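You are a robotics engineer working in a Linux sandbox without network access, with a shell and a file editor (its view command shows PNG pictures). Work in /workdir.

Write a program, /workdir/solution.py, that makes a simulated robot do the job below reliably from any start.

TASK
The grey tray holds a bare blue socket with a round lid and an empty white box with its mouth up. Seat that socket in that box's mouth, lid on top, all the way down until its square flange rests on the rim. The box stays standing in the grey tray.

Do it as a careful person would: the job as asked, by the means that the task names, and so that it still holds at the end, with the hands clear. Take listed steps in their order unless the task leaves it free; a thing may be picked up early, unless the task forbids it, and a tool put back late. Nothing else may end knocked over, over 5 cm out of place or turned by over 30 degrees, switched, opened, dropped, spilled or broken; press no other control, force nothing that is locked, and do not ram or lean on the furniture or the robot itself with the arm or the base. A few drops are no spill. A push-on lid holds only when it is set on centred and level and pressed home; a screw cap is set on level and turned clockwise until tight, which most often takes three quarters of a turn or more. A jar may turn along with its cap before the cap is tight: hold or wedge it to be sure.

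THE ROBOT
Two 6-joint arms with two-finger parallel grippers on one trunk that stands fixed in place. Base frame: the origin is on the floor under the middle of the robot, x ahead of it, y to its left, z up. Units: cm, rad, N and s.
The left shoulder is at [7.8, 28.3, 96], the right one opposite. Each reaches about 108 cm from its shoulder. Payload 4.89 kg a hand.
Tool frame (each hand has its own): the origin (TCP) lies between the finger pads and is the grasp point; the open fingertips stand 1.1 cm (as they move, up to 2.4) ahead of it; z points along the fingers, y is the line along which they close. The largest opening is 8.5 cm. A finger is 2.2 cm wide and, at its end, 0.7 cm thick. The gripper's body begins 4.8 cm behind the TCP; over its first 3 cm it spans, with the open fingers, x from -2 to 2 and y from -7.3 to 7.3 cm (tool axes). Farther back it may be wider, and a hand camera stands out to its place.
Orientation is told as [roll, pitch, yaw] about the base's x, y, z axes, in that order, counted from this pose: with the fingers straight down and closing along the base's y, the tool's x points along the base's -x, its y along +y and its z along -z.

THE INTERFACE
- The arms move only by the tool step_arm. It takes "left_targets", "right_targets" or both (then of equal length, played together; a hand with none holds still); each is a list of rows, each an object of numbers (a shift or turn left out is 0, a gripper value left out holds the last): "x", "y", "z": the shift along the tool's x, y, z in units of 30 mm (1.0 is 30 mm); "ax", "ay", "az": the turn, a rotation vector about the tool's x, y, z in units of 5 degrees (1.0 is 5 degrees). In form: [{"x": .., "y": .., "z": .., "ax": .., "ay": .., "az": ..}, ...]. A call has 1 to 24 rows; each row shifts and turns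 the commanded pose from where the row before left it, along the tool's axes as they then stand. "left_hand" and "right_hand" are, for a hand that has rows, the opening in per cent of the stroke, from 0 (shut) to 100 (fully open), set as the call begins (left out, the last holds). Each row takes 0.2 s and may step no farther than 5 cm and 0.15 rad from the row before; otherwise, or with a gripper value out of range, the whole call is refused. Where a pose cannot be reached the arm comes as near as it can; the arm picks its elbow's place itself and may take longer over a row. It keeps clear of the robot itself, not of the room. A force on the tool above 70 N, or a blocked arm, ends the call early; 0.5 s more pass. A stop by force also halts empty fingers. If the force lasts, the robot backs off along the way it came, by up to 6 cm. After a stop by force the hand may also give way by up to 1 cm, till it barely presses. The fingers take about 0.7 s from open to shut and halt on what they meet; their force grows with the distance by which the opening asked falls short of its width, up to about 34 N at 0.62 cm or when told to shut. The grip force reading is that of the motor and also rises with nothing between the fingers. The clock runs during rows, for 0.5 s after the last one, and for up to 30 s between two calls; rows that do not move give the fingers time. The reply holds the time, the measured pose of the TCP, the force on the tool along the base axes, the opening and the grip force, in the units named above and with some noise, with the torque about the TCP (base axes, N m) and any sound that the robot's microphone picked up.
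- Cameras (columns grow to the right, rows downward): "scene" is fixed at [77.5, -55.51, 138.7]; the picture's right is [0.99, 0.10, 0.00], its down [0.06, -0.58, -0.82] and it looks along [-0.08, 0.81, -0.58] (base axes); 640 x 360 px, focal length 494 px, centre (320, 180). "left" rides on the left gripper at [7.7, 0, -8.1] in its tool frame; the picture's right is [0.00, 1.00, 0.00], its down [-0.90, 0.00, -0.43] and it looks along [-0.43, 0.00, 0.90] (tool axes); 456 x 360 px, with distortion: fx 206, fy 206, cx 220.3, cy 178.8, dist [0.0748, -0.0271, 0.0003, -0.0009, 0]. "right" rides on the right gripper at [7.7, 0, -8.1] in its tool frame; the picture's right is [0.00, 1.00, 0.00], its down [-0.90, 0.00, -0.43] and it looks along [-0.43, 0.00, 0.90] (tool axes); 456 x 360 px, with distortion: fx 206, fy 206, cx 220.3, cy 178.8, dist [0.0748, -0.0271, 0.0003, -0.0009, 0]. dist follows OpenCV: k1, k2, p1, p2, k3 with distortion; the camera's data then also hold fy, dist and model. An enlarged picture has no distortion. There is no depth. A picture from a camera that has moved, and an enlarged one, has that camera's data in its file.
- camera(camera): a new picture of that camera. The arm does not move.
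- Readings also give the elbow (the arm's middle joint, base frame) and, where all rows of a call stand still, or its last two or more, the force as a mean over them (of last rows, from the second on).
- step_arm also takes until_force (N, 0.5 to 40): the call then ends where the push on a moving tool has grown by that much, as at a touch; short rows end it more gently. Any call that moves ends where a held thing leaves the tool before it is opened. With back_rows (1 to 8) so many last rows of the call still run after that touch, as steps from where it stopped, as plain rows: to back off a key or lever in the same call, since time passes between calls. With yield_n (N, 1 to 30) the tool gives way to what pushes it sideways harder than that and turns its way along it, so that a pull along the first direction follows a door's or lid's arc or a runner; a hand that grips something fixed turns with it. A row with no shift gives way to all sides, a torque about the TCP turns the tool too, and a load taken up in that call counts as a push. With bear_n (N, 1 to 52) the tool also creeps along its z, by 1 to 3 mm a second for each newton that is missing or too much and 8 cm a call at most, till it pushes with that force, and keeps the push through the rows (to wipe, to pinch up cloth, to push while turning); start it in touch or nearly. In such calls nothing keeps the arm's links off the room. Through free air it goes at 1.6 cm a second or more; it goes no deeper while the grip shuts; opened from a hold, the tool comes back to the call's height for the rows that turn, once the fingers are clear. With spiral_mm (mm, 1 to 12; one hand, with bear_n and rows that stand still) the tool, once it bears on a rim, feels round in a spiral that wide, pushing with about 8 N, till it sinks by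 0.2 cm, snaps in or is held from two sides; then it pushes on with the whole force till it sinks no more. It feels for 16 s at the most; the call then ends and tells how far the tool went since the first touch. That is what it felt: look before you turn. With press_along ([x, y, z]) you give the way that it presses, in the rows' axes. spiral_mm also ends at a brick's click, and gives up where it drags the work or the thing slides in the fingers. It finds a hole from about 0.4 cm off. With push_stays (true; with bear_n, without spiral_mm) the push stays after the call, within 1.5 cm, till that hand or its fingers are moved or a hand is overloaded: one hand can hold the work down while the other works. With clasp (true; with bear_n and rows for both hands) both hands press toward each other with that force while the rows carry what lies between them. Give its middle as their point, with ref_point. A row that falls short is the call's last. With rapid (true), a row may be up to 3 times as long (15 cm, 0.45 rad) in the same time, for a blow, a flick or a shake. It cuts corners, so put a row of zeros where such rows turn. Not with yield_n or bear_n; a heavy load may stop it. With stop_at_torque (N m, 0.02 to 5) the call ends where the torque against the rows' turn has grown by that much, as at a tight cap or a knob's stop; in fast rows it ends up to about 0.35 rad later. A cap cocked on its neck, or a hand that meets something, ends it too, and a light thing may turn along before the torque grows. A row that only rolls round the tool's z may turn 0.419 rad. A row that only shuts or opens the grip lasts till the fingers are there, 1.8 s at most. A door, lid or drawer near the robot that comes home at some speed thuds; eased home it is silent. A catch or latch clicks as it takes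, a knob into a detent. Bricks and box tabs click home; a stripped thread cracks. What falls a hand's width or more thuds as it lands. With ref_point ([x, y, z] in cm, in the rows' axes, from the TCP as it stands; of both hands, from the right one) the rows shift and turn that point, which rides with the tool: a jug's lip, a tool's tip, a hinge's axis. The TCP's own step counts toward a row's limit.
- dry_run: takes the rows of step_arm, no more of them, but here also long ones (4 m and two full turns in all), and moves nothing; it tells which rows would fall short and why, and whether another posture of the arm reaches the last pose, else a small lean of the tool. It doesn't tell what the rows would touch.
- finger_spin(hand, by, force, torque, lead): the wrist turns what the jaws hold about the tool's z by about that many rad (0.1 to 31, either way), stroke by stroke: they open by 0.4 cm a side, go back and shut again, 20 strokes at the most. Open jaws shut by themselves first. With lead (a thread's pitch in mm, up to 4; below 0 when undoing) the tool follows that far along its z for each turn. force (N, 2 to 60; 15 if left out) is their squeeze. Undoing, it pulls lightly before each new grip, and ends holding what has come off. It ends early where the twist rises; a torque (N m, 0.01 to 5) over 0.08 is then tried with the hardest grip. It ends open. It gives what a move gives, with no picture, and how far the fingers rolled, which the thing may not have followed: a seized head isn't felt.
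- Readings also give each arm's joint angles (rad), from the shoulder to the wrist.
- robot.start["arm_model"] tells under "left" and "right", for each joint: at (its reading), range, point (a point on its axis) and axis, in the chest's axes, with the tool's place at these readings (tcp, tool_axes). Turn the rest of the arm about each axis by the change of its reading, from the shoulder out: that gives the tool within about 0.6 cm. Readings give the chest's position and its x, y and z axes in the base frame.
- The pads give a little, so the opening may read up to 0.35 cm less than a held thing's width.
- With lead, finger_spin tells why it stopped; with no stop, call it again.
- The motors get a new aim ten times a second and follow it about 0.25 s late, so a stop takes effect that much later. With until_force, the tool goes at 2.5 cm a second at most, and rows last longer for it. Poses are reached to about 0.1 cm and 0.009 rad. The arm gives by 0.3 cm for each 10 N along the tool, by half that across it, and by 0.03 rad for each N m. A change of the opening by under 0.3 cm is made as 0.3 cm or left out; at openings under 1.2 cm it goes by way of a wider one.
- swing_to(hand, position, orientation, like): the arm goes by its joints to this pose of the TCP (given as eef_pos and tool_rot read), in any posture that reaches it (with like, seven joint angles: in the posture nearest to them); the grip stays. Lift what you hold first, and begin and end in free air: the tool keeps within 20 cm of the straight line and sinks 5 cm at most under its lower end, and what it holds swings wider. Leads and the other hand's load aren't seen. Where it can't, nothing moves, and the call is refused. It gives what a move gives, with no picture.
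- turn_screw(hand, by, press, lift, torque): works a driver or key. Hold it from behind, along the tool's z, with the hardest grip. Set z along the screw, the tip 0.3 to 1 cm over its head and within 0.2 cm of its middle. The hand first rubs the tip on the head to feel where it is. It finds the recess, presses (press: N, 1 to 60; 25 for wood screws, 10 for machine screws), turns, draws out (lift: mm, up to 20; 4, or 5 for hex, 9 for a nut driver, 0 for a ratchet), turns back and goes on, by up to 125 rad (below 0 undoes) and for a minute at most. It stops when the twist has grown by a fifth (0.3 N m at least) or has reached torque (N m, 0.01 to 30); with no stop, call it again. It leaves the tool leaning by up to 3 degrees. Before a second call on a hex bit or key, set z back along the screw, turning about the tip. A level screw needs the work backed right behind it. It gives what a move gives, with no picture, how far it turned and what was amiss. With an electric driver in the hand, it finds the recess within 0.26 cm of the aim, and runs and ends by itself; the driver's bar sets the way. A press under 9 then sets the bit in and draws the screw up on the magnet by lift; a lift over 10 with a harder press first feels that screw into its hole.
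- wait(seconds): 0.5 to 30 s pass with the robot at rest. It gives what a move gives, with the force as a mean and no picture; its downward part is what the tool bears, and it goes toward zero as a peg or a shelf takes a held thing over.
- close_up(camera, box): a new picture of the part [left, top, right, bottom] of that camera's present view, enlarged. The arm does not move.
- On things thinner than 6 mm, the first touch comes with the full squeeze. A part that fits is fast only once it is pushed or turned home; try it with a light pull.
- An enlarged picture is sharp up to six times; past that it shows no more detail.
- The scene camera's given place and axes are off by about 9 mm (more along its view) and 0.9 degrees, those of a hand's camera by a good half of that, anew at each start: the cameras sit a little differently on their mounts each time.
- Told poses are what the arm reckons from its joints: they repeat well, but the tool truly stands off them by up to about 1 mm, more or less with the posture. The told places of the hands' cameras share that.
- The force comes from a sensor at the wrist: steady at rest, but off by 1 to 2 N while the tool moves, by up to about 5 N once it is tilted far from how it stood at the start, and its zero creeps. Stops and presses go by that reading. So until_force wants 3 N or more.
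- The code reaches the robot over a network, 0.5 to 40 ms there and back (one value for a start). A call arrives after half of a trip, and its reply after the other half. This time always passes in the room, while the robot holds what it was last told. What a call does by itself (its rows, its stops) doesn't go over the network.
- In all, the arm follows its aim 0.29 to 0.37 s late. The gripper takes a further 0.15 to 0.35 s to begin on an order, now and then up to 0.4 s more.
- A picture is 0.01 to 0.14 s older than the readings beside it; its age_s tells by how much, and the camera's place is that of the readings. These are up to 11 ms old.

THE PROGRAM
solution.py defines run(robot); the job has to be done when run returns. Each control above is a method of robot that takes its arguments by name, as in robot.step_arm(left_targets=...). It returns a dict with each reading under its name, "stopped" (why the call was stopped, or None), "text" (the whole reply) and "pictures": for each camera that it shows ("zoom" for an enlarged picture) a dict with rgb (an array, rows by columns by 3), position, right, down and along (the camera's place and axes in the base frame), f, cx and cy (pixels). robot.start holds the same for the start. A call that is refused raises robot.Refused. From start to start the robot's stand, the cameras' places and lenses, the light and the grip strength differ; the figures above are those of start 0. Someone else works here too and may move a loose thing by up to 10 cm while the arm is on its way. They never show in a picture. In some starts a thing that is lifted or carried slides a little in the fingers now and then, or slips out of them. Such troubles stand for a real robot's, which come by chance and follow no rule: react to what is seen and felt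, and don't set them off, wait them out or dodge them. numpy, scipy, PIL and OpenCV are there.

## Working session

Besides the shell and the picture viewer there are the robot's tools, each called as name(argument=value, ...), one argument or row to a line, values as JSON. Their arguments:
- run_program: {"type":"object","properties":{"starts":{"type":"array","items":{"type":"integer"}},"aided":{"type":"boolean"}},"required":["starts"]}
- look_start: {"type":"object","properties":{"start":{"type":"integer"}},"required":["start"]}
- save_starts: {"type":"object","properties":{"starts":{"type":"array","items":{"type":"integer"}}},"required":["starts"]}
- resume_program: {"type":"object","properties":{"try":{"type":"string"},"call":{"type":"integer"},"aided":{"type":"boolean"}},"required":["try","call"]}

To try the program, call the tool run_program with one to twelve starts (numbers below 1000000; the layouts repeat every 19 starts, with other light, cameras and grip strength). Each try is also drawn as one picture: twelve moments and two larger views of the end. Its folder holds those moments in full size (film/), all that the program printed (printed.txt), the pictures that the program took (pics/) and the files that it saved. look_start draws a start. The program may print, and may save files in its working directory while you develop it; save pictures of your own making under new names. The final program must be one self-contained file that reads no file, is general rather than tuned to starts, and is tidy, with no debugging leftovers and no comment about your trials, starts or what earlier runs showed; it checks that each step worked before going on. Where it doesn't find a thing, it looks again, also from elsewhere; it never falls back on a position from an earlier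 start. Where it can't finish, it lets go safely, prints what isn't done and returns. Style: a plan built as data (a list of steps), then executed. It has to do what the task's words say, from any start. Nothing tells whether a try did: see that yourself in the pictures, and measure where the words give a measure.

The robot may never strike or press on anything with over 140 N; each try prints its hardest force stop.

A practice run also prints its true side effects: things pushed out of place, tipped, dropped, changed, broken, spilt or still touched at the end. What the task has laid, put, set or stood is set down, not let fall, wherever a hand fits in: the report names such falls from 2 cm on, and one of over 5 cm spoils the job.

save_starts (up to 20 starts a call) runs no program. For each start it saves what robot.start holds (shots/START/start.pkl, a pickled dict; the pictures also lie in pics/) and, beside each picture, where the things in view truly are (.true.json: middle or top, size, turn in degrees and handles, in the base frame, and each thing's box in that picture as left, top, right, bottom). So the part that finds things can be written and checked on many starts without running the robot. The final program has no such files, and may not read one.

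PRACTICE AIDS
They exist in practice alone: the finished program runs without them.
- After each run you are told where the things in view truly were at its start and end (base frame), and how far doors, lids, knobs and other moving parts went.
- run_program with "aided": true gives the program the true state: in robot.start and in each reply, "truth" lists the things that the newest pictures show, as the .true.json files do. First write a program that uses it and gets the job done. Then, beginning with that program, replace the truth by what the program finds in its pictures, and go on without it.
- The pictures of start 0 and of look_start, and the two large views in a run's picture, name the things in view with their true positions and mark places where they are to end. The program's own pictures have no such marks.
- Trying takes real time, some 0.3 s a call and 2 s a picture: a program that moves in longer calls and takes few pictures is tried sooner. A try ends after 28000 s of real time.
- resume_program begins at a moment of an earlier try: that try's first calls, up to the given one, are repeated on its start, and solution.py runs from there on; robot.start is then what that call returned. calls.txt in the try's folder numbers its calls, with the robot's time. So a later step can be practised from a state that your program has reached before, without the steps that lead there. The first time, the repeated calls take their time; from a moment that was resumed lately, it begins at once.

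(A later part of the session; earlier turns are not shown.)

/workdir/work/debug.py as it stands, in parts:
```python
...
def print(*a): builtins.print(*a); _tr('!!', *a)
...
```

```bash
cd /workdir; cat > work/sumr.py <<'E'
import sys,glob,re
for d in sorted(sum([glob.glob('runs/%s_start*'%p) for p in sys.argv[1:]],[]),key=lambda s:(s[:8],int(s.split('start')[1]))):
    t=open(d+'/trace.txt').read()
    fits=[float(x) for x in re.findall(r'fit (\d\.\d\d)',t)]
    tr=re.findall(r'== choose a grip.*?S (\[.*?\] yaw \S+ tilt \S+).*?\n   transfer (\w+ \S+ \S+ cost \S+)',t)
    print(d[5:],'low fits',[f for f in fits if f<0.88],'touches',len(re.findall("until_force': 4",t)),' | '.join('%s %s'%x for x in tr[1:]), tr[0][1] if tr else '')
E
python3 work/sumr.py 009 010; sed -n '/== grip/,/== let go/p' runs/010_start24/trace.txt | cut -c1-170;  sed -n '/== grip/,/== let go/p' runs/010_start29/trace.txt | cut -c1-170
```

```text
009_start21 low fits [] touches 2  right 4.4 5.4 cost 0.0
009_start22 low fits [] touches 2  left 4.4 5.4 cost 1.0
009_start23 low fits [0.0, 0.56] touches 1 [95.23 -5.93 80.66] yaw 3.4 tilt 1.7 right 4.4 4.9 cost 0.7 right 4.4 5.4 cost 1.0
010_start24 low fits [] touches 2  right 4.4 5.4 cost 0.0
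010_start25 low fits [] touches 1  right 4.4 5.4 cost 1.0
010_start26 low fits [0.0, 0.0] touches 2 [91.28 -8.56 80.7 ] yaw -5.8 tilt 0.6 right 4.4 5.4 cost 0.0 right 4.4 5.4 cost 0.0
010_start27 low fits [] touches 1  right 4.4 5.4 cost 0.0
010_start28 low fits [] touches 1  right 4.4 5.4 cost 0.0
010_start29 low fits [0.03] touches 2 [99.88 -1.95 80.66] yaw -0.2 tilt 0.1 right 4.4 5.4 cost 0.0 right 4.4 5.4 cost 0.0
010_start30 low fits [0.0, 0.0] touches 1 [90.86 -8.31 80.63] yaw -6.6 tilt 0.7 right 4.4 5.4 cost 0.0 right 4.4 5.4 cost 0.0
010_start31 low fits [] touches 2  right 4.4 5.4 cost 0.0
010_start32 low fits [] touches 1  right 4.4 5.4 cost 0.0
010_start33 low fits [] touches 2  right 4.4 5.4 cost 0.0
010_start34 low fits [0.0, 0.66] touches 1 [97.59 -1.1  80.69] yaw 9.6 tilt 0.5 right 4.4 5.4 cost 2.7 right 4.4 5.4 cost 0.0
010_start35 low fits [0.0, 0.66] touches 1 [98.88 -0.61 80.8 ] yaw 11.2 tilt 0.1 right 4.4 5.4 cost 2.7 right 4.4 5.4 cost 0.0
== grip the socket (0.0s) S [98.01 -6.66 80.74] yaw 0.0 tilt 0.3 B [98.03  5.35 82.48] yaw -0.1 tilt 0.0
   16 close_up {'camera': 'right', 'box': [150, 175, 300, 294]} 
      fit 0.91 [98.04 -6.7  80.73] yaw -0.2 tilt 0.6
   17 step_arm right 6 {} t 20.5 [97.22, -6.72, 88.08] w 4.4 F [-3.8, -0.2, -1.6] 
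   18 close_up {'camera': 'right', 'box': [149, 176, 300, 294]} 
      fit 0.90 [98.06 -6.73 85.37] yaw -0.2 tilt 0.4
== lift the socket (0.2s) S [98.06 -6.73 85.37] yaw -0.2 tilt 0.4 B [98.03  5.35 82.48] yaw -0.1 tilt 0.0
   19 close_up {'camera': 'right', 'box': [5, 191, 131, 291]} 
      outline 1.00 [98.02  5.32 82.51] yaw -0.0 tilt 0.0
== check the box (0.2s) S [98.06 -6.73 85.37] yaw -0.2 tilt 0.4 B [98.02  5.32 82.51] yaw -0.0 tilt 0.0
   20 step_arm right 10 {} t 23.4 [97.18, 5.35, 88.09] w 4.4 F [-4.7, 0.3, -1.2] 
   21 close_up {'camera': 'right', 'box': [150, 175, 300, 294]} 
      fit 0.91 [97.91  5.36 85.35] yaw -4.8 tilt 1.1
   22 step_arm right 5 {} t 25.1 [97.34, 5.23, 88.2] w 4.4 F [-3.5, 0.0, -1.1] 
   23 close_up {'camera': 'right', 'box': [149, 177, 300, 296]} 
      fit 0.91 [98.04  5.28 85.46] yaw 0.3 tilt 0.3
== carry the socket (0.2s) S [98.04  5.28 85.46] yaw 0.3 tilt 0.3 B [98.02  5.32 82.51] yaw -0.0 tilt 0.0
   24 step_arm right 12 {'until_force': 4} t 28.2 [97.36, 5.23, 85.25] w 4.4 F [-3.5, 0.1, 2.5] 
   25 step_arm right 3 {'until_force': 4} t 29.4 [97.34, 5.25, 85.25] w 4.4 F [-3.9, 0.4, 0.7] stopped in row 3 (right hand): the force on the tool changed by as much as 
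   26 close_up {'camera': 'right', 'box': [150, 177, 300, 296]} 
      fit 0.92 [98.03  5.3  82.52] yaw -0.3 tilt 0.2
== lower the socket (0.1s) S [98.03  5.3  82.52] yaw -0.3 tilt 0.2 B [98.02  5.32 82.51] yaw -0.0 tilt 0.0
   27 step_arm right 4 {'right_hand': 63.529411764705884} t 31.3 [97.34, 5.24, 85.25] w 5.4 F [-3.6, 0.4, -0.4] 
   28 step_arm right 7 {} t 33.4 [94.81, 5.05, 92.3] w 5.4 F [-3.9, 0.1, -1.0] 
== let go (0.0s) S [98.03  5.3  82.52] yaw -0.3 tilt 0.2 B [98.02  5.32 82.51] yaw -0.0 tilt 0.0
== grip the socket (0.0s) S [99.9  -1.96 80.68] yaw -0.3 tilt 0.3 B [97.96  5.45 82.45] yaw 0.0 tilt 0.0
   28 close_up {'camera': 'right', 'box': [130, 183, 295, 313]} 
      fit 0.92 [99.9  -1.94 80.73] yaw -0.1 tilt 0.5
   29 step_arm right 6 {} t 35.8 [99.1, -1.98, 88.02] w 4.4 F [-1.6, 1.4, -2.5] 
   30 close_up {'camera': 'right', 'box': [130, 183, 295, 314]} 
      fit 0.91 [99.89 -1.95 85.33] yaw -0.1 tilt 0.5
== lift the socket (0.2s) S [99.89 -1.95 85.33] yaw -0.1 tilt 0.5 B [97.96  5.45 82.45] yaw 0.0 tilt 0.0
   31 close_up {'camera': 'right', 'box': [34, 228, 177, 342]} 
      outline 0.45 [97.94  5.45 82.43] yaw 0.0 tilt 0.0
   32 camera {'camera': 'right'} 
   33 step_arm right 10 {} t 38.9 [89.13, 5.41, 87.98] w 4.4 F [-0.5, 0.9, -1.5] 
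   34 close_up {'camera': 'right', 'box': [130, 184, 295, 314]} 
      fit 0.92 [89.96  5.43 85.29] yaw -0.0 tilt 0.4
   35 close_up {'camera': 'right', 'box': [156, 110, 270, 200]} 
      outline 1.00 [97.96  5.45 82.44] yaw 0.1 tilt 0.0
== check the box (0.5s) S [89.96  5.43 85.29] yaw -0.0 tilt 0.4 B [97.96  5.45 82.44] yaw 0.1 tilt 0.0
   36 step_arm right 8 {} t 41.5 [97.09, 5.49, 88.07] w 4.4 F [-1.4, 2.1, -1.2] 
   37 close_up {'camera': 'right', 'box': [129, 183, 295, 314]} 
      fit 0.91 [97.93  5.53 85.39] yaw 0.3 tilt 0.5
== carry the socket (0.1s) S [97.93  5.53 85.39] yaw 0.3 tilt 0.5 B [97.96  5.45 82.44] yaw 0.1 tilt 0.0
   38 step_arm right 12 {'until_force': 4} t 44.6 [97.08, 5.39, 85.19] w 4.4 F [-0.4, 2.4, 1.3] 
   39 step_arm right 3 {'until_force': 4} t 45.8 [97.13, 5.39, 85.18] w 4.4 F [-0.8, 2.4, -1.2] stopped in row 3 (right hand): the force on the tool changed by as much as
   40 close_up {'camera': 'right', 'box': [129, 183, 295, 314]} 
      fit 0.91 [97.99  5.42 82.5 ] yaw 0.2 tilt 0.4
== lower the socket (0.1s) S [97.99  5.42 82.5 ] yaw 0.2 tilt 0.4 B [97.96  5.45 82.44] yaw 0.1 tilt 0.0
   41 step_arm right 4 {'right_hand': 63.529411764705884} t 48.1 [97.13, 5.38, 85.19] w 5.4 F [-0.8, 2.1, -1.8] 
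   42 step_arm right 7 {} t 50.2 [94.51, 5.36, 92.2] w 5.4 F [-1.1, 1.3, -1.6] 
== let go (0.0s) S [97.99  5.42 82.5 ] yaw 0.2 tilt 0.4 B [97.96  5.45 82.44] yaw 0.1 tilt 0.0
```

```bash
cd /workdir && wc -l src/*.py && cat build.sh dev.sh && cat src/a_geometry.py src/b_models.py src/c_vision.py
```

```text
  136 src/a_geometry.py
   94 src/b_models.py
  128 src/c_vision.py
  136 src/d_socket.py
   54 src/e_box.py
  146 src/f_arm.py
  135 src/g_grips.py
  311 src/h_job.py
 1140 total
cd /workdir; cat src/[a-z]_*.py > ${1:-work/sol.py}
cd /workdir; sh build.sh; cat work/sol.py $1 work/debug.py > solution.py
"""Seat the bare blue socket in the mouth of the white box that stands in the grey tray.

The scene camera tells about where the tray is. A hand's camera, calibrated on its own fingers,
then measures the socket and the box by fitting their outlines. The hand takes the socket by the
sides of its lid and lowers it by feel. A socket that has fallen over is stood up first.

Lengths are in cm, angles in rad and forces in N. A pose is a 4 x 4 matrix in the base frame.
"""
from collections import namedtuple
from functools import lru_cache
from itertools import product

import cv2
import numpy as np
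from numpy import radians as deg
from numpy.linalg import inv, norm
from scipy.ndimage import map_coordinates
from scipy.spatial import ConvexHull
from scipy.spatial.transform import Rotation


class Setback(Exception):
    """A step did not work out."""


# ---------------------------------------------------------------------------- poses

AHEAD, LEFT, UP = np.eye(3)
FINGERS_DOWN = np.diag([-1.0, 1.0, -1.0])


def turn(vector):
    return Rotation.from_rotvec(vector).as_matrix()


def frame(axes=np.eye(3), origin=(0, 0, 0)):
    pose = np.eye(4)
    pose[:3, :3], pose[:3, 3] = axes, origin
    return pose


def place(pose, points):
    return np.asarray(points) @ pose[:3, :3].T + pose[:3, 3]


def shifted(pose, shift):
    return frame(pose[:3, :3], pose[:3, 3] + shift)


def nudged(pose, step):
    """The pose moved by step[:3] and turned about its own origin by step[3:]."""
    return frame(turn(step[3:]) @ pose[:3, :3], pose[:3, 3] + step[:3])


def difference(start, end):
    """The step that nudges one pose into another."""
    swing = Rotation.from_matrix(end[:3, :3] @ start[:3, :3].T).as_rotvec()
    return np.r_[end[:3, 3] - start[:3, 3], swing]


def close(first, second, distance, angle):
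    step = difference(first, second)
    return norm(step[:3]) < distance and norm(step[3:]) < angle


def between(start, end, stride, angle=0.1):
    """Evenly spaced poses on the straight way from start (left out) to end."""
    step = difference(start, end)
    count = int(max(norm(step[:3]) / stride, norm(step[3:]) / angle)) + 1
    return [nudged(start, step * (k + 1) / count) for k in range(count)]


def level_distance(first, second):
    return norm((np.asarray(first) - second)[..., :2], axis=-1)


# ---------------------------------------------------------------------------- shapes


def along_edges(starts, ends, spacing=0.12):
    """Evenly spaced points on line segments, with the direction of the line at each."""
    lengths = norm(ends - starts, axis=1)
    total = np.cumsum(lengths)
    at = np.arange(spacing / 2, total[-1], spacing)
    index = np.searchsorted(total, at)
    directions = (ends - starts)[index] / lengths[index, None]
    return ends[index] - directions * (total[index] - at)[:, None], directions


def along_loop(corners):
    return along_edges(corners, np.roll(corners, -1, 0))


def joined(outlines):
    return tuple(np.concatenate(column) for column in zip(*outlines))


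class Solid:
    """A convex piece, given by its corners."""

    def __init__(self, *corners):
        self.corners = np.concatenate(corners)
        hull = ConvexHull(self.corners)
        self.planes = np.unique(hull.equations.round(6), axis=0)
        starts, ends = hull.simplices.ravel(), np.roll(hull.simplices, 1, 1).ravel()
        self.skin = np.r_[self.corners, along_edges(self.corners[starts], self.corners[ends], 0.4)[0]]

    def distance(self, points):
        """How far the nearest of the points lies outside, at the least; below zero if inside."""
        return (points @ self.planes[:, :3].T + self.planes[:, 3]).max(1).min()

    def entry(self, eye, points):
        """Where the rays from the eye (0) through the points (1) enter; infinite for a miss."""
        slope = (points - eye) @ self.planes[:, :3].T
        at = -(self.planes[:, :3] @ eye + self.planes[:, 3]) / np.where(slope == 0, 1e-9, slope)
        enters = np.where(slope < 0, at, 0).max(1)
        leaves = np.where(slope >= 0, at, np.inf).min(1)
        return np.where(enters < leaves, enters, np.inf)


def block(xs, ys, zs):
    return np.array(list(product(xs, ys, zs)), float)


def ring(radius, z, centre=(0, 0), count=32):
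    angles = np.arange(count) * 2 * np.pi / count
    return np.c_[np.c_[np.cos(angles), np.sin(angles)] * radius + centre, np.full(count, z)]


def rounded_square(half, radius, z):
    corner = ring(radius, z, (half - radius, half - radius), 20)[:6]
    return np.concatenate([corner @ quarter.T for quarter in QUARTER_TURNS])


QUARTER_TURNS = [turn(k * np.pi / 2 * UP) for k in range(4)]

# The socket's frame lies in the middle of the flange's underside, z to the lid, x to the hinge.
HALF_SIDE = 2.5
FLANGE_THICKNESS = 0.3
LID_RADIUS = 2.2
BODY_RADIUS = 1.75
BODY_DEPTH = 2.4
HOLES = list(product((-1.9, 1.9), repeat=2))
HOLE_RADIUS = 0.2
FLANGE = Solid(*(rounded_square(HALF_SIDE, 0.5, z) for z in (0, FLANGE_THICKNESS)))
LID = Solid(ring(LID_RADIUS, 0.4), ring(LID_RADIUS, 1.22), ring(1.9, 1.4))
HINGE = Solid(block((2.0, 2.6), (-1.13, 1.13), [0.3]), block((2.0, 2.66), (-1.13, 1.13), [1.12]),
              block((2.1, 2.55), (-0.65, 0.65), [1.4]))
TAB = Solid(block((-2.67, -2.0), (-0.78, 0.78), (0.93, 1.08)))
BODY = Solid(ring(BODY_RADIUS, 0), ring(BODY_RADIUS, -1.45), ring(1.55, -BODY_DEPTH))
BLUE_PARTS = (FLANGE, LID, HINGE, TAB)
SOCKET_CORNERS = np.concatenate([part.corners for part in (*BLUE_PARTS, BODY)])

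# The ways in which the socket rests on level ground: upright, on an edge of its flange, on its lid.
UPRIGHT = [np.eye(3)]
ON_EDGE = [turn(deg(67) * LEFT) @ quarter for quarter in QUARTER_TURNS]
ON_LID = [turn(np.pi * LEFT)]
PROPPED = [turn(deg(tilt) * LEFT) @ turn(deg(45) * k * UP)
           for tilt in (20, 45, 90, 120, 150) for k in range(8)]

# The box's frame lies in the middle of its rim, z up.
BOX_HEIGHT = 4.2
BOX_WALL = 0.22
BOX = Solid(*(rounded_square(HALF_SIDE, 0.42, z) for z in (0, -BOX_HEIGHT)))


def rim_outline():
    """The edges of the box's rim: outside, inside between the corner posts, and screw holes."""
    inner = block([HALF_SIDE - BOX_WALL], (1.3, -1.3), [0])
    sides = np.array([inner @ quarter.T for quarter in QUARTER_TURNS])
    return joined([along_loop(BOX.corners[BOX.corners[:, 2] == 0]),
                   along_edges(sides[:, 0], sides[:, 1])]
                  + [along_loop(ring(0.12, 0, hole)[::-1]) for hole in HOLES])


# The gripper, in the tool's frame.
STROKE = 8.5
PAD_HALF_WIDTH = 1.1
WRIST_PARTS = [Solid(block((3, 9.2), (-2.3, 2.3), (-8, -11.3))),
               Solid(block((-5, 0), (-1.6, 1.6), (-8, -11.6))),
               Solid(ring(3.8, -9.7, count=12), ring(3.8, -18, count=12))]


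def fingertip(width):
    """How far the fingertips stand ahead of the TCP at this opening."""
    return np.sqrt(5.75 ** 2 - (width / 2 - 0.55) ** 2) - 3.3


@lru_cache(maxsize=None)
def gripper_parts(width):
    """The palm and both fingers, each with its pad, its rib and its links."""
    half, tip = width / 2, fingertip(width)
    pad = [block((-PAD_HALF_WIDTH, PAD_HALF_WIDTH), (half, half + 0.7), (tip - 3.75, tip))]
    rib = [block((-0.7, 0.7), (half + 0.7, half + 1.15), [tip - 0.6]),
           block((-0.7, 0.7), (half + 0.7, half + 1.35), (tip - 1.05, tip - 3.75))]
    links = [block((-2, 2), (half + 0.1, half + 1.5), [tip - 3.2]),
             block((-2, 2), (half, half + 3.1), (tip - 4.3, tip - 5)),
             block((-2, 2), (1.0, 4.5), [-7.8])]
    palm = Solid(block((-1, 1), (-1.6, 1.6), [-4.8]), block((-3, 3), (-3.8, 3.8), [-9.7]))
    return [palm] + [Solid(np.concatenate(part) * [1, side, 1])
                     for part in (pad, rib, links) for side in (1, -1)]


@lru_cache(maxsize=None)
def hand_corners(width):
    corners = np.concatenate([part.corners for part in gripper_parts(width) + WRIST_PARTS])
    return corners[ConvexHull(corners).vertices]


def hand_gap(tool, width, solid, pose):
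    """The room between the hand and a solid that stands at a pose."""
    relative = inv(pose) @ tool
    return min(max(min(solid.distance(place(relative, part.skin)),
                       part.distance(place(inv(relative), solid.skin))), -1)
               for part in gripper_parts(width) + WRIST_PARTS)


def finger_outline():
    """Edges of the fully open fingers as their own camera sees them."""
    edges = np.array([[(0.6, 4.25, 1.1), (-0.6, 4.25, 1.1)],
                      [(-1.1, 4.26, 0.4), (-1.1, 4.26, -2.3)],
                      [(-1.1, 4.3, -2.61), (-1.1, 4.45, -2.61)],
                      [(0.97, 4.85, 0.97), (0.97, 4.5, 0.97)],
                      [(1.1, 4.42, -2.5), (1.1, 4.42, 0.4)],
                      [(1.1, 4.94, -0.4), (1.1, 4.94, -2.5)],
                      [(0.7, 5.61, -1.9), (0.7, 5.61, -1.1)]])
    edges = np.concatenate([edges, edges[:, ::-1] * [1, -1, 1]])
    return along_edges(edges[:, 0], edges[:, 1], 0.06)


# ---------------------------------------------------------------------------- pictures


class View:
    """A picture without distortion, with the pose of its camera (x right, y down, z along).

    The screens are solids, each with its pose, that are known to stand in the way.
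    """

    def __init__(self, picture, mount=np.eye(4), screens=()):
        self.screens = list(screens)
        axes = np.array([picture["right"], picture["down"], picture["along"]]).T
        self.pose = frame(Rotation.from_matrix(axes).as_matrix(), picture["position"]) @ mount
        self.eye = self.pose[:3, 3]
        self.focal = np.array([picture["f"], picture.get("fy", picture["f"])])
        self.centre = np.array([picture["cx"], picture["cy"]]) - 0.5
        self.matrix = np.r_[np.c_[np.diag(self.focal), self.centre], [UP]]
        self.distortion = np.array(picture.get("dist", np.zeros(5)), float)
        self.rgb = np.asarray(picture["rgb"], np.float32)
        if self.distortion.any():
            self.rgb = cv2.undistort(self.rgb, self.matrix, self.distortion)
        self.size = np.array(self.rgb.shape[1::-1])
        red, green, blue = cv2.split(cv2.GaussianBlur(self.rgb, (0, 0), 0.8))
        self.grey = (red + green + blue) / 3
        self.blue = blue - (red + green) / 2
        self.is_blue = blue - np.maximum(red, green) > 0.14 * (blue + 40)
        self.cool = (blue - red) / (blue + red + 10)

    def depth(self, points):
        return (np.asarray(points) - self.eye) @ self.pose[:3, 2]

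    def project(self, points):
        local = (np.asarray(points) - self.eye) @ self.pose[:3, :3]
        return self.focal * local[..., :2] / np.maximum(local[..., 2:], 0.1) + self.centre

    def point(self, pixel, depth):
        return place(self.pose, np.r_[(pixel - self.centre) / self.focal, 1] * depth)

    def shows(self, pixels, margin=3):
        return ((pixels > margin) & (pixels < self.size - 1 - margin)).all(-1)

    def unscreened(self, points):
        free = np.ones(len(points), bool)
        for solid, pose in self.screens:
            free &= solid.entry(place(inv(pose), self.eye), place(inv(pose), points)) > 1
        return free

    def paint(self, canvas, solid, pose, value):
        """Fill the solid's shape on a canvas, which may be smaller than the picture."""
        pixels = (self.project(place(pose, solid.corners)) + 0.5) * len(canvas) / self.size[1] - 0.5
        cv2.fillConvexPoly(canvas, cv2.convexHull(np.int32(pixels * 16)), value, shift=4)


def sample(image, pixels):
    return map_coordinates(image, [pixels[..., 1], pixels[..., 0]], order=1, mode="nearest")


def edge_normals(view, pose, points, directions):
    """Where an outline lies in the picture, and its normals from the bright side to the dark."""
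    pixels = view.project(place(pose, points))
    ahead = view.project(place(pose, points + 0.01 * directions)) - pixels
    return pixels, ahead[:, ::-1] * [-1, 1] / (norm(ahead, axis=1)[:, None] + 1e-9)


def find_edges(image, pixels, normals, reach):
    """The steepest fall of the image along each normal: its offset, and whether there is one."""
    offsets = np.arange(-reach - 1.5, reach + 1.6, 0.5)
    rays = pixels[:, None] + offsets[:, None] * normals[:, None]
    sideways = (normals[:, ::-1] * [-1, 1])[:, None]
    profile = sum(sample(image, rays + k * sideways) for k in (-1, 0, 1)) / 3
    fall = profile[:, :-2] - profile[:, 2:]
    best = fall[:, 1:-1].argmax(1) + 1
    before, peak, after = (fall[np.arange(len(fall)), best + k] for k in (-1, 0, 1))
    between = 0.25 * (before - after) / np.minimum(before - 2 * peak + after, -1e-9)
    found = (peak >= np.maximum(before, after)) & (peak > 2)
    return np.where(found, offsets[best + 1] + between, 0), found


def fit_outline(view, image, outline, pose, prior, stiffness, reaches):
    """Move a pose till its outline lies on the image's edges, looking for them ever nearer.

    outline(view, pose) gives points and directions. The pose is drawn to the prior with the
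    stiffness, in pixels for each cm and rad. Returns it with the share of edges that were met.
    """
    spring = np.diag(np.square(stiffness))
    for reach in reaches:
        points, directions = outline(view, pose)
        pixels, normals = edge_normals(view, pose, points, directions)
        visible = view.shows(pixels) & view.unscreened(place(pose, points))
        offsets, found = find_edges(image, pixels, normals, reach)
        moved = np.array([view.project(place(nudged(pose, probe), points))
                          for probe in 1e-4 * np.eye(6)])
        slopes = ((moved - pixels) * normals).sum(2).T[found & visible] / 1e-4
        errors = offsets[found & visible]
        step = np.zeros(6)
        for _ in range(6):
            weighted = slopes.T / (1 + ((errors - slopes @ step) / (0.3 * reach)) ** 2)
            step = np.linalg.solve(weighted @ slopes + spring,
                                   weighted @ errors + spring @ difference(pose, prior))
        pose = nudged(pose, step)
    met = np.count_nonzero(np.abs(errors - slopes @ step) < 1.5)
    return pose, met / max(visible.sum(), 0.4 * len(points), 1)


def slide_to_edges(view, image, outline, pose, shifts):
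    """Of these shifts of the pose, the one that lays the outline best on the picture's edges."""
    smooth = cv2.GaussianBlur(image, (0, 0), 2)
    points, directions = (column[::3] for column in outline(view, pose))
    normals = edge_normals(view, pose, points, directions)[1]
    pixels = view.project(place(pose, points) + shifts[:, None])
    fall = sample(smooth, pixels - normals) - sample(smooth, pixels + normals)
    return shifted(pose, shifts[(np.tanh(fall / 6) * view.shows(pixels)).sum(1).argmax()])


def grid(extent, spacing):
    steps = np.arange(-extent, extent + spacing / 2, spacing)
    return block(steps, steps, steps)


def camera_mount(view, tool):
    """How a hand's camera truly sits, from its own open fingers; None if they are not found."""
    edges = finger_outline()
    sight = (view, -view.grey, lambda *_: edges)
    seen = tool
    for extent, spacing in ((1.8, 0.15), (0.15, 0.05)):
        seen = slide_to_edges(*sight, seen, grid(extent, spacing))
    seen, share = fit_outline(*sight, seen, tool, [1] * 3 + [100] * 3, (5, 4, 3, 2, 2))
    return inv(view.pose) @ tool @ inv(seen) @ view.pose if share > 0.8 else None
```

```bash
cd /workdir && cat src/d_socket.py src/e_box.py
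```

```text
# ---------------------------------------------------------------------------- the socket


def socket_outline(view, pose):
    """Where the blue parts end, as seen from this camera."""
    eye = place(inv(pose), view.eye)
    pieces = []
    for part in BLUE_PARTS:
        pixels = np.float32(view.project(place(pose, part.corners)))
        hull = cv2.convexHull(pixels, clockwise=True, returnPoints=False).ravel()
        pieces.append((part, *along_loop(part.corners[hull])))
    for hole, z in product(HOLES, (0, FLANGE_THICKNESS)):
        points, directions = along_loop(ring(HOLE_RADIUS, z, hole)[::-1 if eye[2] > 0 else 1])
        other_end = eye + (points - eye) * (FLANGE_THICKNESS - z - eye[2]) / (z - eye[2])
        through = norm(other_end[:, :2] - hole, axis=1) < HOLE_RADIUS
        pieces.append((FLANGE, points[through], directions[through]))
    outlines = []
    for part, points, directions in pieces:
        bare = BODY.entry(eye, points) > 1
        for other in BLUE_PARTS:
            if other is not part:
                bare &= np.isinf(other.entry(eye, points))
        outlines.append((points[bare], directions[bare]))
    return joined(outlines)


class Patch:
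    """The blue that a close view shows, at half size, to compare with the socket in a pose."""

    def __init__(self, view):
        self.view = view
        blue = cv2.resize(np.uint8(view.is_blue), None, fx=0.5, fy=0.5, interpolation=cv2.INTER_AREA)
        self.free = np.ones_like(blue)
        for solid, pose in view.screens:
            view.paint(self.free, solid, pose, 0)
        self.blue = blue & self.free

    def drawn(self, pose):
        canvas = np.zeros_like(self.blue)
        for part in BLUE_PARTS:
            self.view.paint(canvas, part, pose, 1)
        if place(inv(pose), self.view.eye)[2] < 0:
            self.view.paint(canvas, BODY, pose, 0)
        return canvas & self.free

    def overlap(self, pose):
        drawn = self.drawn(pose)
        return np.count_nonzero(drawn & self.blue) / max(1, np.count_nonzero(drawn | self.blue))

    def centred(self, pose):
        """The pose moved so that the socket would show with the patch's size and middle."""
        seen, drawn = cv2.moments(self.blue), cv2.moments(self.drawn(pose))
        if min(seen["m00"], drawn["m00"]) == 0:
            return pose
        slide = np.array([seen[m] / seen["m00"] - drawn[m] / drawn["m00"] for m in ("m10", "m01")])
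        depth = self.view.depth(pose[:3, 3]) * np.sqrt(drawn["m00"] / seen["m00"])
        return frame(pose[:3, :3], self.view.point(self.view.project(pose[:3, 3]) + 2 * slide, depth))

    def fit(self, guess):
        """The socket's pose near a guess, and how well it explains the view, from 0 to 1."""
        pose, share = fit_outline(self.view, self.view.blue, socket_outline, guess, guess,
                                  [1] * 3 + [5] * 3, (12, 8, 5, 3, 2, 2))
        return pose, (share + self.overlap(pose)) / 2

    def search(self, where, attitudes, tries=8):
        """The best fit of those that start near a point from the likeliest attitudes."""
        guesses = [self.centred(self.centred(frame(axes, where))) for axes in attitudes]
        guesses.sort(key=self.overlap, reverse=True)
        return max(map(self.fit, guesses[:tries]), key=lambda fit: fit[1])


CERTAIN = 0.88
PLAUSIBLE = 0.72


def at_any_yaw(leans):
    return [turn(yaw * UP) @ lean for lean in leans for yaw in deg(range(0, 360, 15))]


def best_fit(fits):
    """The first certain pose among fits made one by one, else the best plausible, else None."""
    best, score = None, PLAUSIBLE
    for pose, quality in fits:
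        if quality > score:
            best, score = pose, quality
        if score > CERTAIN:
            break
    return best


def identify_socket(view, where):
    """The pose of a socket that lies somehow near a point."""
    patch = Patch(view)
    return best_fit(patch.search(where, at_any_yaw(leans))
                    for leans in (UPRIGHT, ON_EDGE + ON_LID, PROPPED))


def track_socket(view, guess):
    """The pose of the socket where it is expected, or where it has slid to from there."""
    patch = Patch(view)

    def fits():
        yield patch.fit(guess)
        yield patch.search(guess[:3, 3], [turn(slip) @ guess[:3, :3] for slip in grid(0.4, 0.2)])

    return best_fit(fits())


def blue_spots(view, height=None):
    """Where blue things are: at this height if it is known, else as far off as a socket would be."""
    mask = cv2.morphologyEx(np.uint8(view.is_blue), cv2.MORPH_CLOSE, np.ones((3, 3), np.uint8))
    _, _, stats, middles = cv2.connectedComponentsWithStats(mask)
    spots = []
    for area, middle in zip(stats[1:, cv2.CC_STAT_AREA], middles[1:]):
        ray = view.point(middle, 1) - view.eye
        if area > 100 and ray[2] < -0.1:
            face = 24.5 * -ray[2] + 4.5 * norm(ray[:2])
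            by_size = view.focal[0] * np.sqrt(face / area)
            spots.append(view.eye + ray * (by_size if height is None else (height - view.eye[2]) / ray[2]))
    return spots


def in_tray(view, foot):
    """Whether the ground round a thing's foot has the tray's grey, which is cooler than the table."""
    def ground(radii):
        points = np.concatenate([ring(radius, 0) for radius in radii]) + foot
        pixels = view.project(points)
        return sample(cv2.blur(view.cool, (3, 3)), pixels[view.shows(pixels) & view.unscreened(points)])

    near, far = ground((4.5, 5.5, 7)), ground((16, 19, 22))
    if min(len(near), len(far)) == 0:
        return False
    cooler = near - np.median(far)
    return np.mean((cooler > 0.025) & (cooler < 0.12)) > 0.38


# ---------------------------------------------------------------------------- the box, the ground


def level_grid(middle, extent, scale):
    """Points on the level plane through middle, so many to a cm; columns along x, rows along y."""
    steps = np.arange(-extent * scale, extent * scale + 1) / scale
    return np.dstack([*np.meshgrid(steps, steps), np.zeros((len(steps),) * 2)]) + middle


def rim_pattern(yaw, scale):
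    """An empty box from above: a bright rim with its corner posts, darker in and round it."""
    offsets = np.abs(level_grid((0, 0, 0), 3, scale) @ turn(yaw * UP))[..., :2]
    far, near = offsets.max(2), offsets.min(2)
    rim = (far < HALF_SIDE) & ((far > HALF_SIDE - BOX_WALL) | (near > 1.55))
    return cv2.GaussianBlur(np.float32(rim), (0, 0), 0.1 * scale)


def box_guesses(view, middle, scale=8):
    """Poses of what looks like an empty box with its rim as high as middle, the likeliest first."""
    points = level_grid(middle, 25, scale)
    pixels = view.project(points)
    plan = sample(view.grey, pixels)
    yaws = deg(range(-45, 45, 5))
    scores = np.array([cv2.matchTemplate(plan, rim_pattern(yaw, scale), cv2.TM_CCOEFF_NORMED)
                       for yaw in yaws])
    inside = (slice(3 * scale, -3 * scale),) * 2
    best = scores.max(0) * view.shows(pixels[inside], margin=20)
    peaks = np.nonzero((best > 0.45) & (best == cv2.dilate(best, np.ones((3 * scale,) * 2))))
    return [frame(turn(yaws[scores[(..., *at)].argmax()] * UP), points[inside][at])
            for at in sorted(zip(*peaks), key=lambda at: -best[at])]


def fit_box(view, guess):
    """The pose of the standing box near a guess; None if its rim is not there."""
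    edges = rim_outline()
    sight = (view, view.grey, lambda *_: edges)
    guess = slide_to_edges(*sight, guess, grid(0.6, 0.075))
    pose, share = fit_outline(*sight, guess, guess, [1, 1, 1, 1e5, 1e5, 1], (6, 4, 3, 2, 2))
    return pose if share > 0.7 else None


def bare_ground(view, middle, scale=4):
    """Points of the tray or the table near middle with nothing on or near them."""
    points = level_grid(middle, 30, scale)
    pixels = view.project(points)
    plan = cv2.GaussianBlur(np.log(sample(view.grey, pixels) + 20), (0, 0), 0.7)
    plain = (np.hypot(*np.gradient(plan)) < 0.035) & view.shows(pixels)
    warmth = sample(view.cool, pixels)
    plain &= np.abs(warmth - np.median(warmth[plain])) < 0.09
    plain &= np.abs(plan - np.median(plan[plain])) < 0.7
    room = cv2.distanceTransform(np.pad(np.uint8(plain), 1), cv2.DIST_L2, 5)[1:-1, 1:-1] / scale
    return points[::scale, ::scale][room[::scale, ::scale] > 4]
```

```bash
cd /workdir && cat src/f_arm.py src/g_grips.py
```

```text
# ---------------------------------------------------------------------------- an arm

TOUCH_FORCE = 4
ROW_KEYS = ("x", "y", "z", "ax", "ay", "az")


class Arm:
    """One arm with its gripper and its camera."""

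    def __init__(self, robot, side):
        self.robot, self.side = robot, side
        self.note(robot.start)
        self.parked = self.pose
        self.shut = False
        self.lens = View(robot.start["pictures"][side])
        self.camera = inv(self.pose) @ self.lens.pose
        self.mount = None

        chest = frame(np.array(robot.start["chest axes"]).T, robot.start["chest position"])
        model = robot.start["arm_model"][side]
        points, tcp = place(chest, model["point"]), place(chest, model["tcp"])
        axes = np.array(model["axis"]) @ chest[:3, :3].T
        wrist = points[5] + axes[5] * ((tcp - points[5]) @ axes[5])
        self.shoulder = points[0]
        self.offset = (wrist - points[0]) @ axes[1]
        self.span = sum(norm(np.cross(points[b] - points[a], axes[1])) for a, b in ((1, 3), (3, 4)))
        self.wrist_length, self.hand_length = norm(wrist - points[5]), norm(tcp - wrist)
        self.roll_sign = np.sign(axes[6] @ (tcp - wrist))
        self.roll_limit = model["range"][6][1]

    def note(self, reply):
        axes = Rotation.from_euler("xyz", reply[f"{self.side}_tool_rot"]).as_matrix() @ FINGERS_DOWN
        self.pose = frame(axes, reply[f"{self.side}_eef_pos"])
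        self.width = reply[f"{self.side}_grip_width"]
        self.joints = list(reply[f"{self.side}_joint angles"])
        return reply["stopped"]

    def posture(self, tools):
        """For tool poses: the reach to spare, the last joint's angle, the first wrist joint's height."""
        along = tools[..., :3, 2]
        wrist = tools[..., :3, 3] - self.hand_length * along - self.shoulder
        bearing = (np.arctan2(wrist[..., 1], wrist[..., 0])
                   - np.arcsin(np.clip(self.offset / norm(wrist[..., :2], axis=-1), -1, 1)))
        across = np.stack([-np.sin(bearing), np.cos(bearing), 0 * bearing], -1)
        link = np.cross(along, across)
        link /= norm(link, axis=-1, keepdims=True) + 1e-9
        joint = wrist - self.offset * across - self.wrist_length * link
        roll = np.arctan2((link * tools[..., :3, 1]).sum(-1), -(link * tools[..., :3, 0]).sum(-1))
        return self.span - norm(joint, axis=-1), self.roll_sign * roll, joint[..., 2] + self.shoulder[2]

    def strain(self, tools, floor):
        """How near tool poses come to the arm's limits; infinite where they are beyond them."""
        spare, roll, height = self.posture(tools)
        spare_roll = self.roll_limit - np.abs(roll)
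        possible = ((spare > 0.4) & (spare_roll > 0.03) & (height > floor + 6.5)
                    & (tools[..., 2, 2] < -np.cos(deg(63))))
        return np.where(possible, np.maximum(0, 3 - spare) + 6 * np.maximum(0, 0.35 - spare_roll), np.inf)

    def can_follow(self, tools, floor):
        tools = np.array(tools)
        rolls = self.posture(tools)[1]
        return np.isfinite(self.strain(tools, floor)).all() and (np.abs(np.diff(rolls)) < 1).all()

    def play(self, rows, **options):
        """Run rows of step_arm; returns why they were stopped, if they were."""
        for first in range(0, len(rows), 24):
            options[f"{self.side}_targets"] = rows[first:first + 24]
            stopped = self.note(self.robot.step_arm(**options))
            if stopped:
                return stopped
        return None

    def rows_to(self, goals, stride):
        rows, last = [], self.pose
        for goal in goals:
            for pose in between(last, goal, stride):
                shift, swing = difference(last, pose).reshape(2, 3) @ last[:3, :3]
                rows.append(dict(zip(ROW_KEYS, map(float, np.r_[shift / 3, swing / deg(5)]))))
                last = pose
        return rows

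    def arrived(self, goal, stopped):
        if stopped or not close(self.pose, goal, 0.5, deg(3)):
            raise Setback(f"the {self.side} hand did not get through ({stopped or 'it fell short'})")

    def move(self, *goals, stride=2.0, **options):
        """Go through poses in straight lines and come to rest."""
        self.arrived(goals[-1], self.play(self.rows_to(goals, stride) + [{}, {}], **options))

    def touch(self, goal):
        """Creep toward a pose; tells whether something was met on the way."""
        return bool(self.play(self.rows_to([goal], 0.3) + [{}], until_force=TOUCH_FORCE))

    def swing(self, goal):
        """Go by the joints, with an empty hand and through free air."""
        like = self.joints[:6] + [float(self.posture(goal)[1])]
        angles = Rotation.from_matrix(goal[:3, :3] @ FINGERS_DOWN).as_euler("xyz")
        stopped = self.note(self.robot.swing_to(hand=self.side, position=goal[:3, 3].tolist(),
                                                orientation=angles.tolist(), like=like))
        self.rest()
        self.arrived(goal, stopped)

    def rest(self, seconds=0.5):
        self.note(self.robot.wait(seconds=seconds))

    def set_opening(self, width):
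        """Open to a width, or shut at 0."""
        self.shut = width == 0
        for _ in range(3):
            self.play([{}] * 4, **{f"{self.side}_hand": min(100.0, 100 * float(width) / STROKE)})
            if self.shut or abs(self.width - min(width, STROKE)) < 0.3:
                return
        raise Setback(f"the {self.side} fingers did not open as asked")

    def view(self, picture, screens):
        fingers = [(part, self.pose) for part in gripper_parts(round(self.width + 0.05, 1))]
        return View(picture, self.mount, fingers + list(screens))

    def look(self, screens=()):
        return self.view(self.robot.camera(camera=self.side)["pictures"][self.side], screens)

    def enlarge(self, point, radius, mount):
        local = place(inv(self.pose @ self.camera @ mount), point)
        if local[2] < 3:
            return None
        middle = cv2.projectPoints(local[None], np.zeros(3), np.zeros(3), self.lens.matrix,
                                   self.lens.distortion)[0].ravel()
        if not self.lens.shows(middle):
            return None
        half = self.lens.size / 2 * min(1, 2 * self.lens.focal[0] * radius / local[2] / self.lens.size[1])
        middle = np.clip(middle, half, self.lens.size - half)
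        box = np.r_[middle - half, middle + half].round().astype(int).tolist()
        return self.robot.close_up(camera=self.side, box=box)["pictures"]["zoom"]

    def look_at(self, point, radius, screens=()):
        """A close view of what is round a point; None if the camera does not face it."""
        picture = self.enlarge(point, radius, self.mount)
        return picture and self.view(picture, screens)

    def calibrate(self):
        picture = self.enlarge(place(self.pose, (0, 0, -1)), 6.5, np.eye(4))
        self.mount = camera_mount(View(picture), self.pose)
        if self.mount is None:
            raise Setback(f"the {self.side} camera does not make out its own fingers")


# ---------------------------------------------------------------------------- grips and ways

Grip = namedtuple("Grip", "tool width cost")
Transfer = namedtuple("Transfer", "arm grip opening source target is_seat")

STANDOFF = 3.5
GROUND_CLEARANCE = 1.2
REGRIP_COST = 12


def grips_round_axis(inward, stop, width, azimuths, cost):
    """Tool poses in the socket's frame that close across its axis, up to the height stop."""
    tip = fingertip(width)
    for azimuth, lean in product(azimuths, range(-72, 73, 8)):
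        for closing in np.outer((1, -1), turn(deg(azimuth) * UP) @ LEFT):
            along = turn(deg(lean) * closing) @ inward
            side = np.cross(closing, along)
            origin = -0.55 * np.clip(side @ inward / (along @ inward), -1, 1) * side - (tip - 0.55) * along
            deepest = PAD_HALF_WIDTH * abs(side @ inward) + tip * (along @ inward)
            origin[2] = stop - deepest * inward[2]
            yield Grip(frame(np.c_[side, closing, along], origin), width, cost(azimuth, lean))


@lru_cache(maxsize=None)
def all_grips():
    """By the sides of the lid, as seating needs it; else from hinge to tab, or by the body."""
    above_flange = FLANGE_THICKNESS + 0.12
    by_lid = grips_round_axis(-UP, above_flange, 2 * LID_RADIUS, range(-45, 46, 5),
                              lambda azimuth, lean: abs(azimuth) / 15 + abs(abs(lean) - 48) / 12)
    ends = np.r_[HINGE.skin, TAB.skin]
    grips = [grip for grip in by_lid if min(part.distance(place(inv(grip.tool), ends))
                                            for part in gripper_parts(grip.width)) > 0.1]
    grips += grips_round_axis(-UP, above_flange, 5.3, [90], lambda azimuth, lean: 6)
    grips += grips_round_axis(UP, -0.15, 2 * BODY_RADIUS, range(0, 180, 15), lambda azimuth, lean: 3)
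    return grips


def backed_off(tool, distance=STANDOFF):
    return shifted(tool, -distance * tool[:3, 2])


def seats(box):
    return [box @ frame(quarter) for quarter in QUARTER_TURNS]


def at_height(socket, grip, height):
    """The socket's pose moved up or down so that it and the hand just clear a height."""
    lowest = min(place(socket, SOCKET_CORNERS)[:, 2].min(),
                 place(socket @ grip.tool, hand_corners(grip.width))[:, 2].min())
    return shifted(socket, (height - lowest) * UP)


def carrying_way(source, target, grip, box):
    """Tool poses that lift the socket just above the box's rim and bring it over a target."""
    return [at_height(socket, grip, box[2, 3] + 0.5) @ grip.tool
            for socket in [source] + between(source, target, 2.0)]


class Planner:
    """Chooses the arm, the grip and the place for the next move of the socket."""

    def __init__(self, arms, arm_in_use, box):
        self.arms, self.box, self.floor = arms, box, box[2, 3] - BOX_HEIGHT
        self.grips = all_grips()
        self.tools = np.array([grip.tool for grip in self.grips])
        self.costs = np.array([[grip.cost + 5 * (arm is not arm_in_use) for grip in self.grips]
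                               for arm in arms])

    def strain(self, socket):
        """The cost of holding the socket in this pose, for each arm and each grip."""
        tools = socket @ self.tools
        lowest = np.empty(len(tools))
        widths = np.array([grip.width for grip in self.grips])
        for width in set(widths):
            corners = np.r_[hand_corners(width), hand_corners(width + 1)]
            alike = tools[widths == width]
            lowest[widths == width] = (alike[:, 2, :3] @ corners.T).min(1) + alike[:, 2, 3]
        camera_below = 4 * np.maximum(0, -tools[:, 2, 0])
        return np.where(lowest > self.floor + GROUND_CLEARANCE,
                        [arm.strain(tools, self.floor) + camera_below for arm in self.arms], np.inf)

    def opening(self, tool, grip):
        """An opening at which the hand can come to this pose and leave it past the box."""
        for slack, room in ((1.0, 0.3), (0.5, 0.1)):
            way = [backed_off(tool, distance) for distance in (0, 1, 2, STANDOFF)]
            if all(hand_gap(pose, grip.width + slack, BOX, self.box) > room for pose in way):
                return grip.width + slack
        return None

    def checked(self, arm, grip, source, target, is_seat):
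        """The transfer, if the hand clears the box and the arm can follow the whole way."""
        take, leave = source @ grip.tool, target @ grip.tool
        way = [backed_off(take), take, *carrying_way(source, target, grip, self.box),
               leave, backed_off(leave)]
        if not arm.can_follow(way, self.floor):
            return None
        opening = self.opening(take, grip)
        if opening is None or not (is_seat or self.opening(leave, grip)):
            return None
        return Transfer(arm, grip, opening, source, target, is_seat)

    def cheapest(self, source, targets, costs, is_seat):
        swings = np.array([norm(difference(source, target)[3:]) for target in targets])
        costs = costs + self.costs + self.strain(source) + swings[:, None, None]
        for index in np.argsort(costs, axis=None)[:min(400, np.isfinite(costs).sum())]:
            target, arm, grip = np.unravel_index(index, costs.shape)
            transfer = self.checked(self.arms[arm], self.grips[grip], source, targets[target], is_seat)
            if transfer:
                return transfer
        return None

    def to_seat(self, source):
        """The transfer straight into the box, if there is one."""
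        return self.cheapest(source, seats(self.box), self.seating_costs(), True)

    def seating_costs(self):
        from_above = np.array([grip.tool[2, 2] < 0 for grip in self.grips])
        return np.where(from_above, [self.strain(seat) for seat in seats(self.box)], np.inf)

    def to_rest(self, source, ground):
        """The transfer to that resting pose on bare ground from which the box is best reached."""
        if len(ground) == 0:
            return None
        spots = [ground[np.argmin(np.maximum(level_distance(ground, arm.shoulder), arm.span)
                                  + 0.3 * level_distance(ground, self.box[:3, 3]))] for arm in self.arms]
        rests = [frame(axes, spot - (SOCKET_CORNERS @ axes[2]).min() * UP)
                 for spot in spots for axes in at_any_yaw(UPRIGHT + ON_EDGE)]
        strains = np.array([self.strain(rest) for rest in rests])
        onward = self.seating_costs().min(0)
        for _ in range(2):
            to_go = REGRIP_COST + (strains + self.costs + onward).min((1, 2))[:, None, None]
            onward = np.minimum(onward, (strains + to_go).min(0))
        return self.cheapest(source, rests, strains + to_go, False)
```

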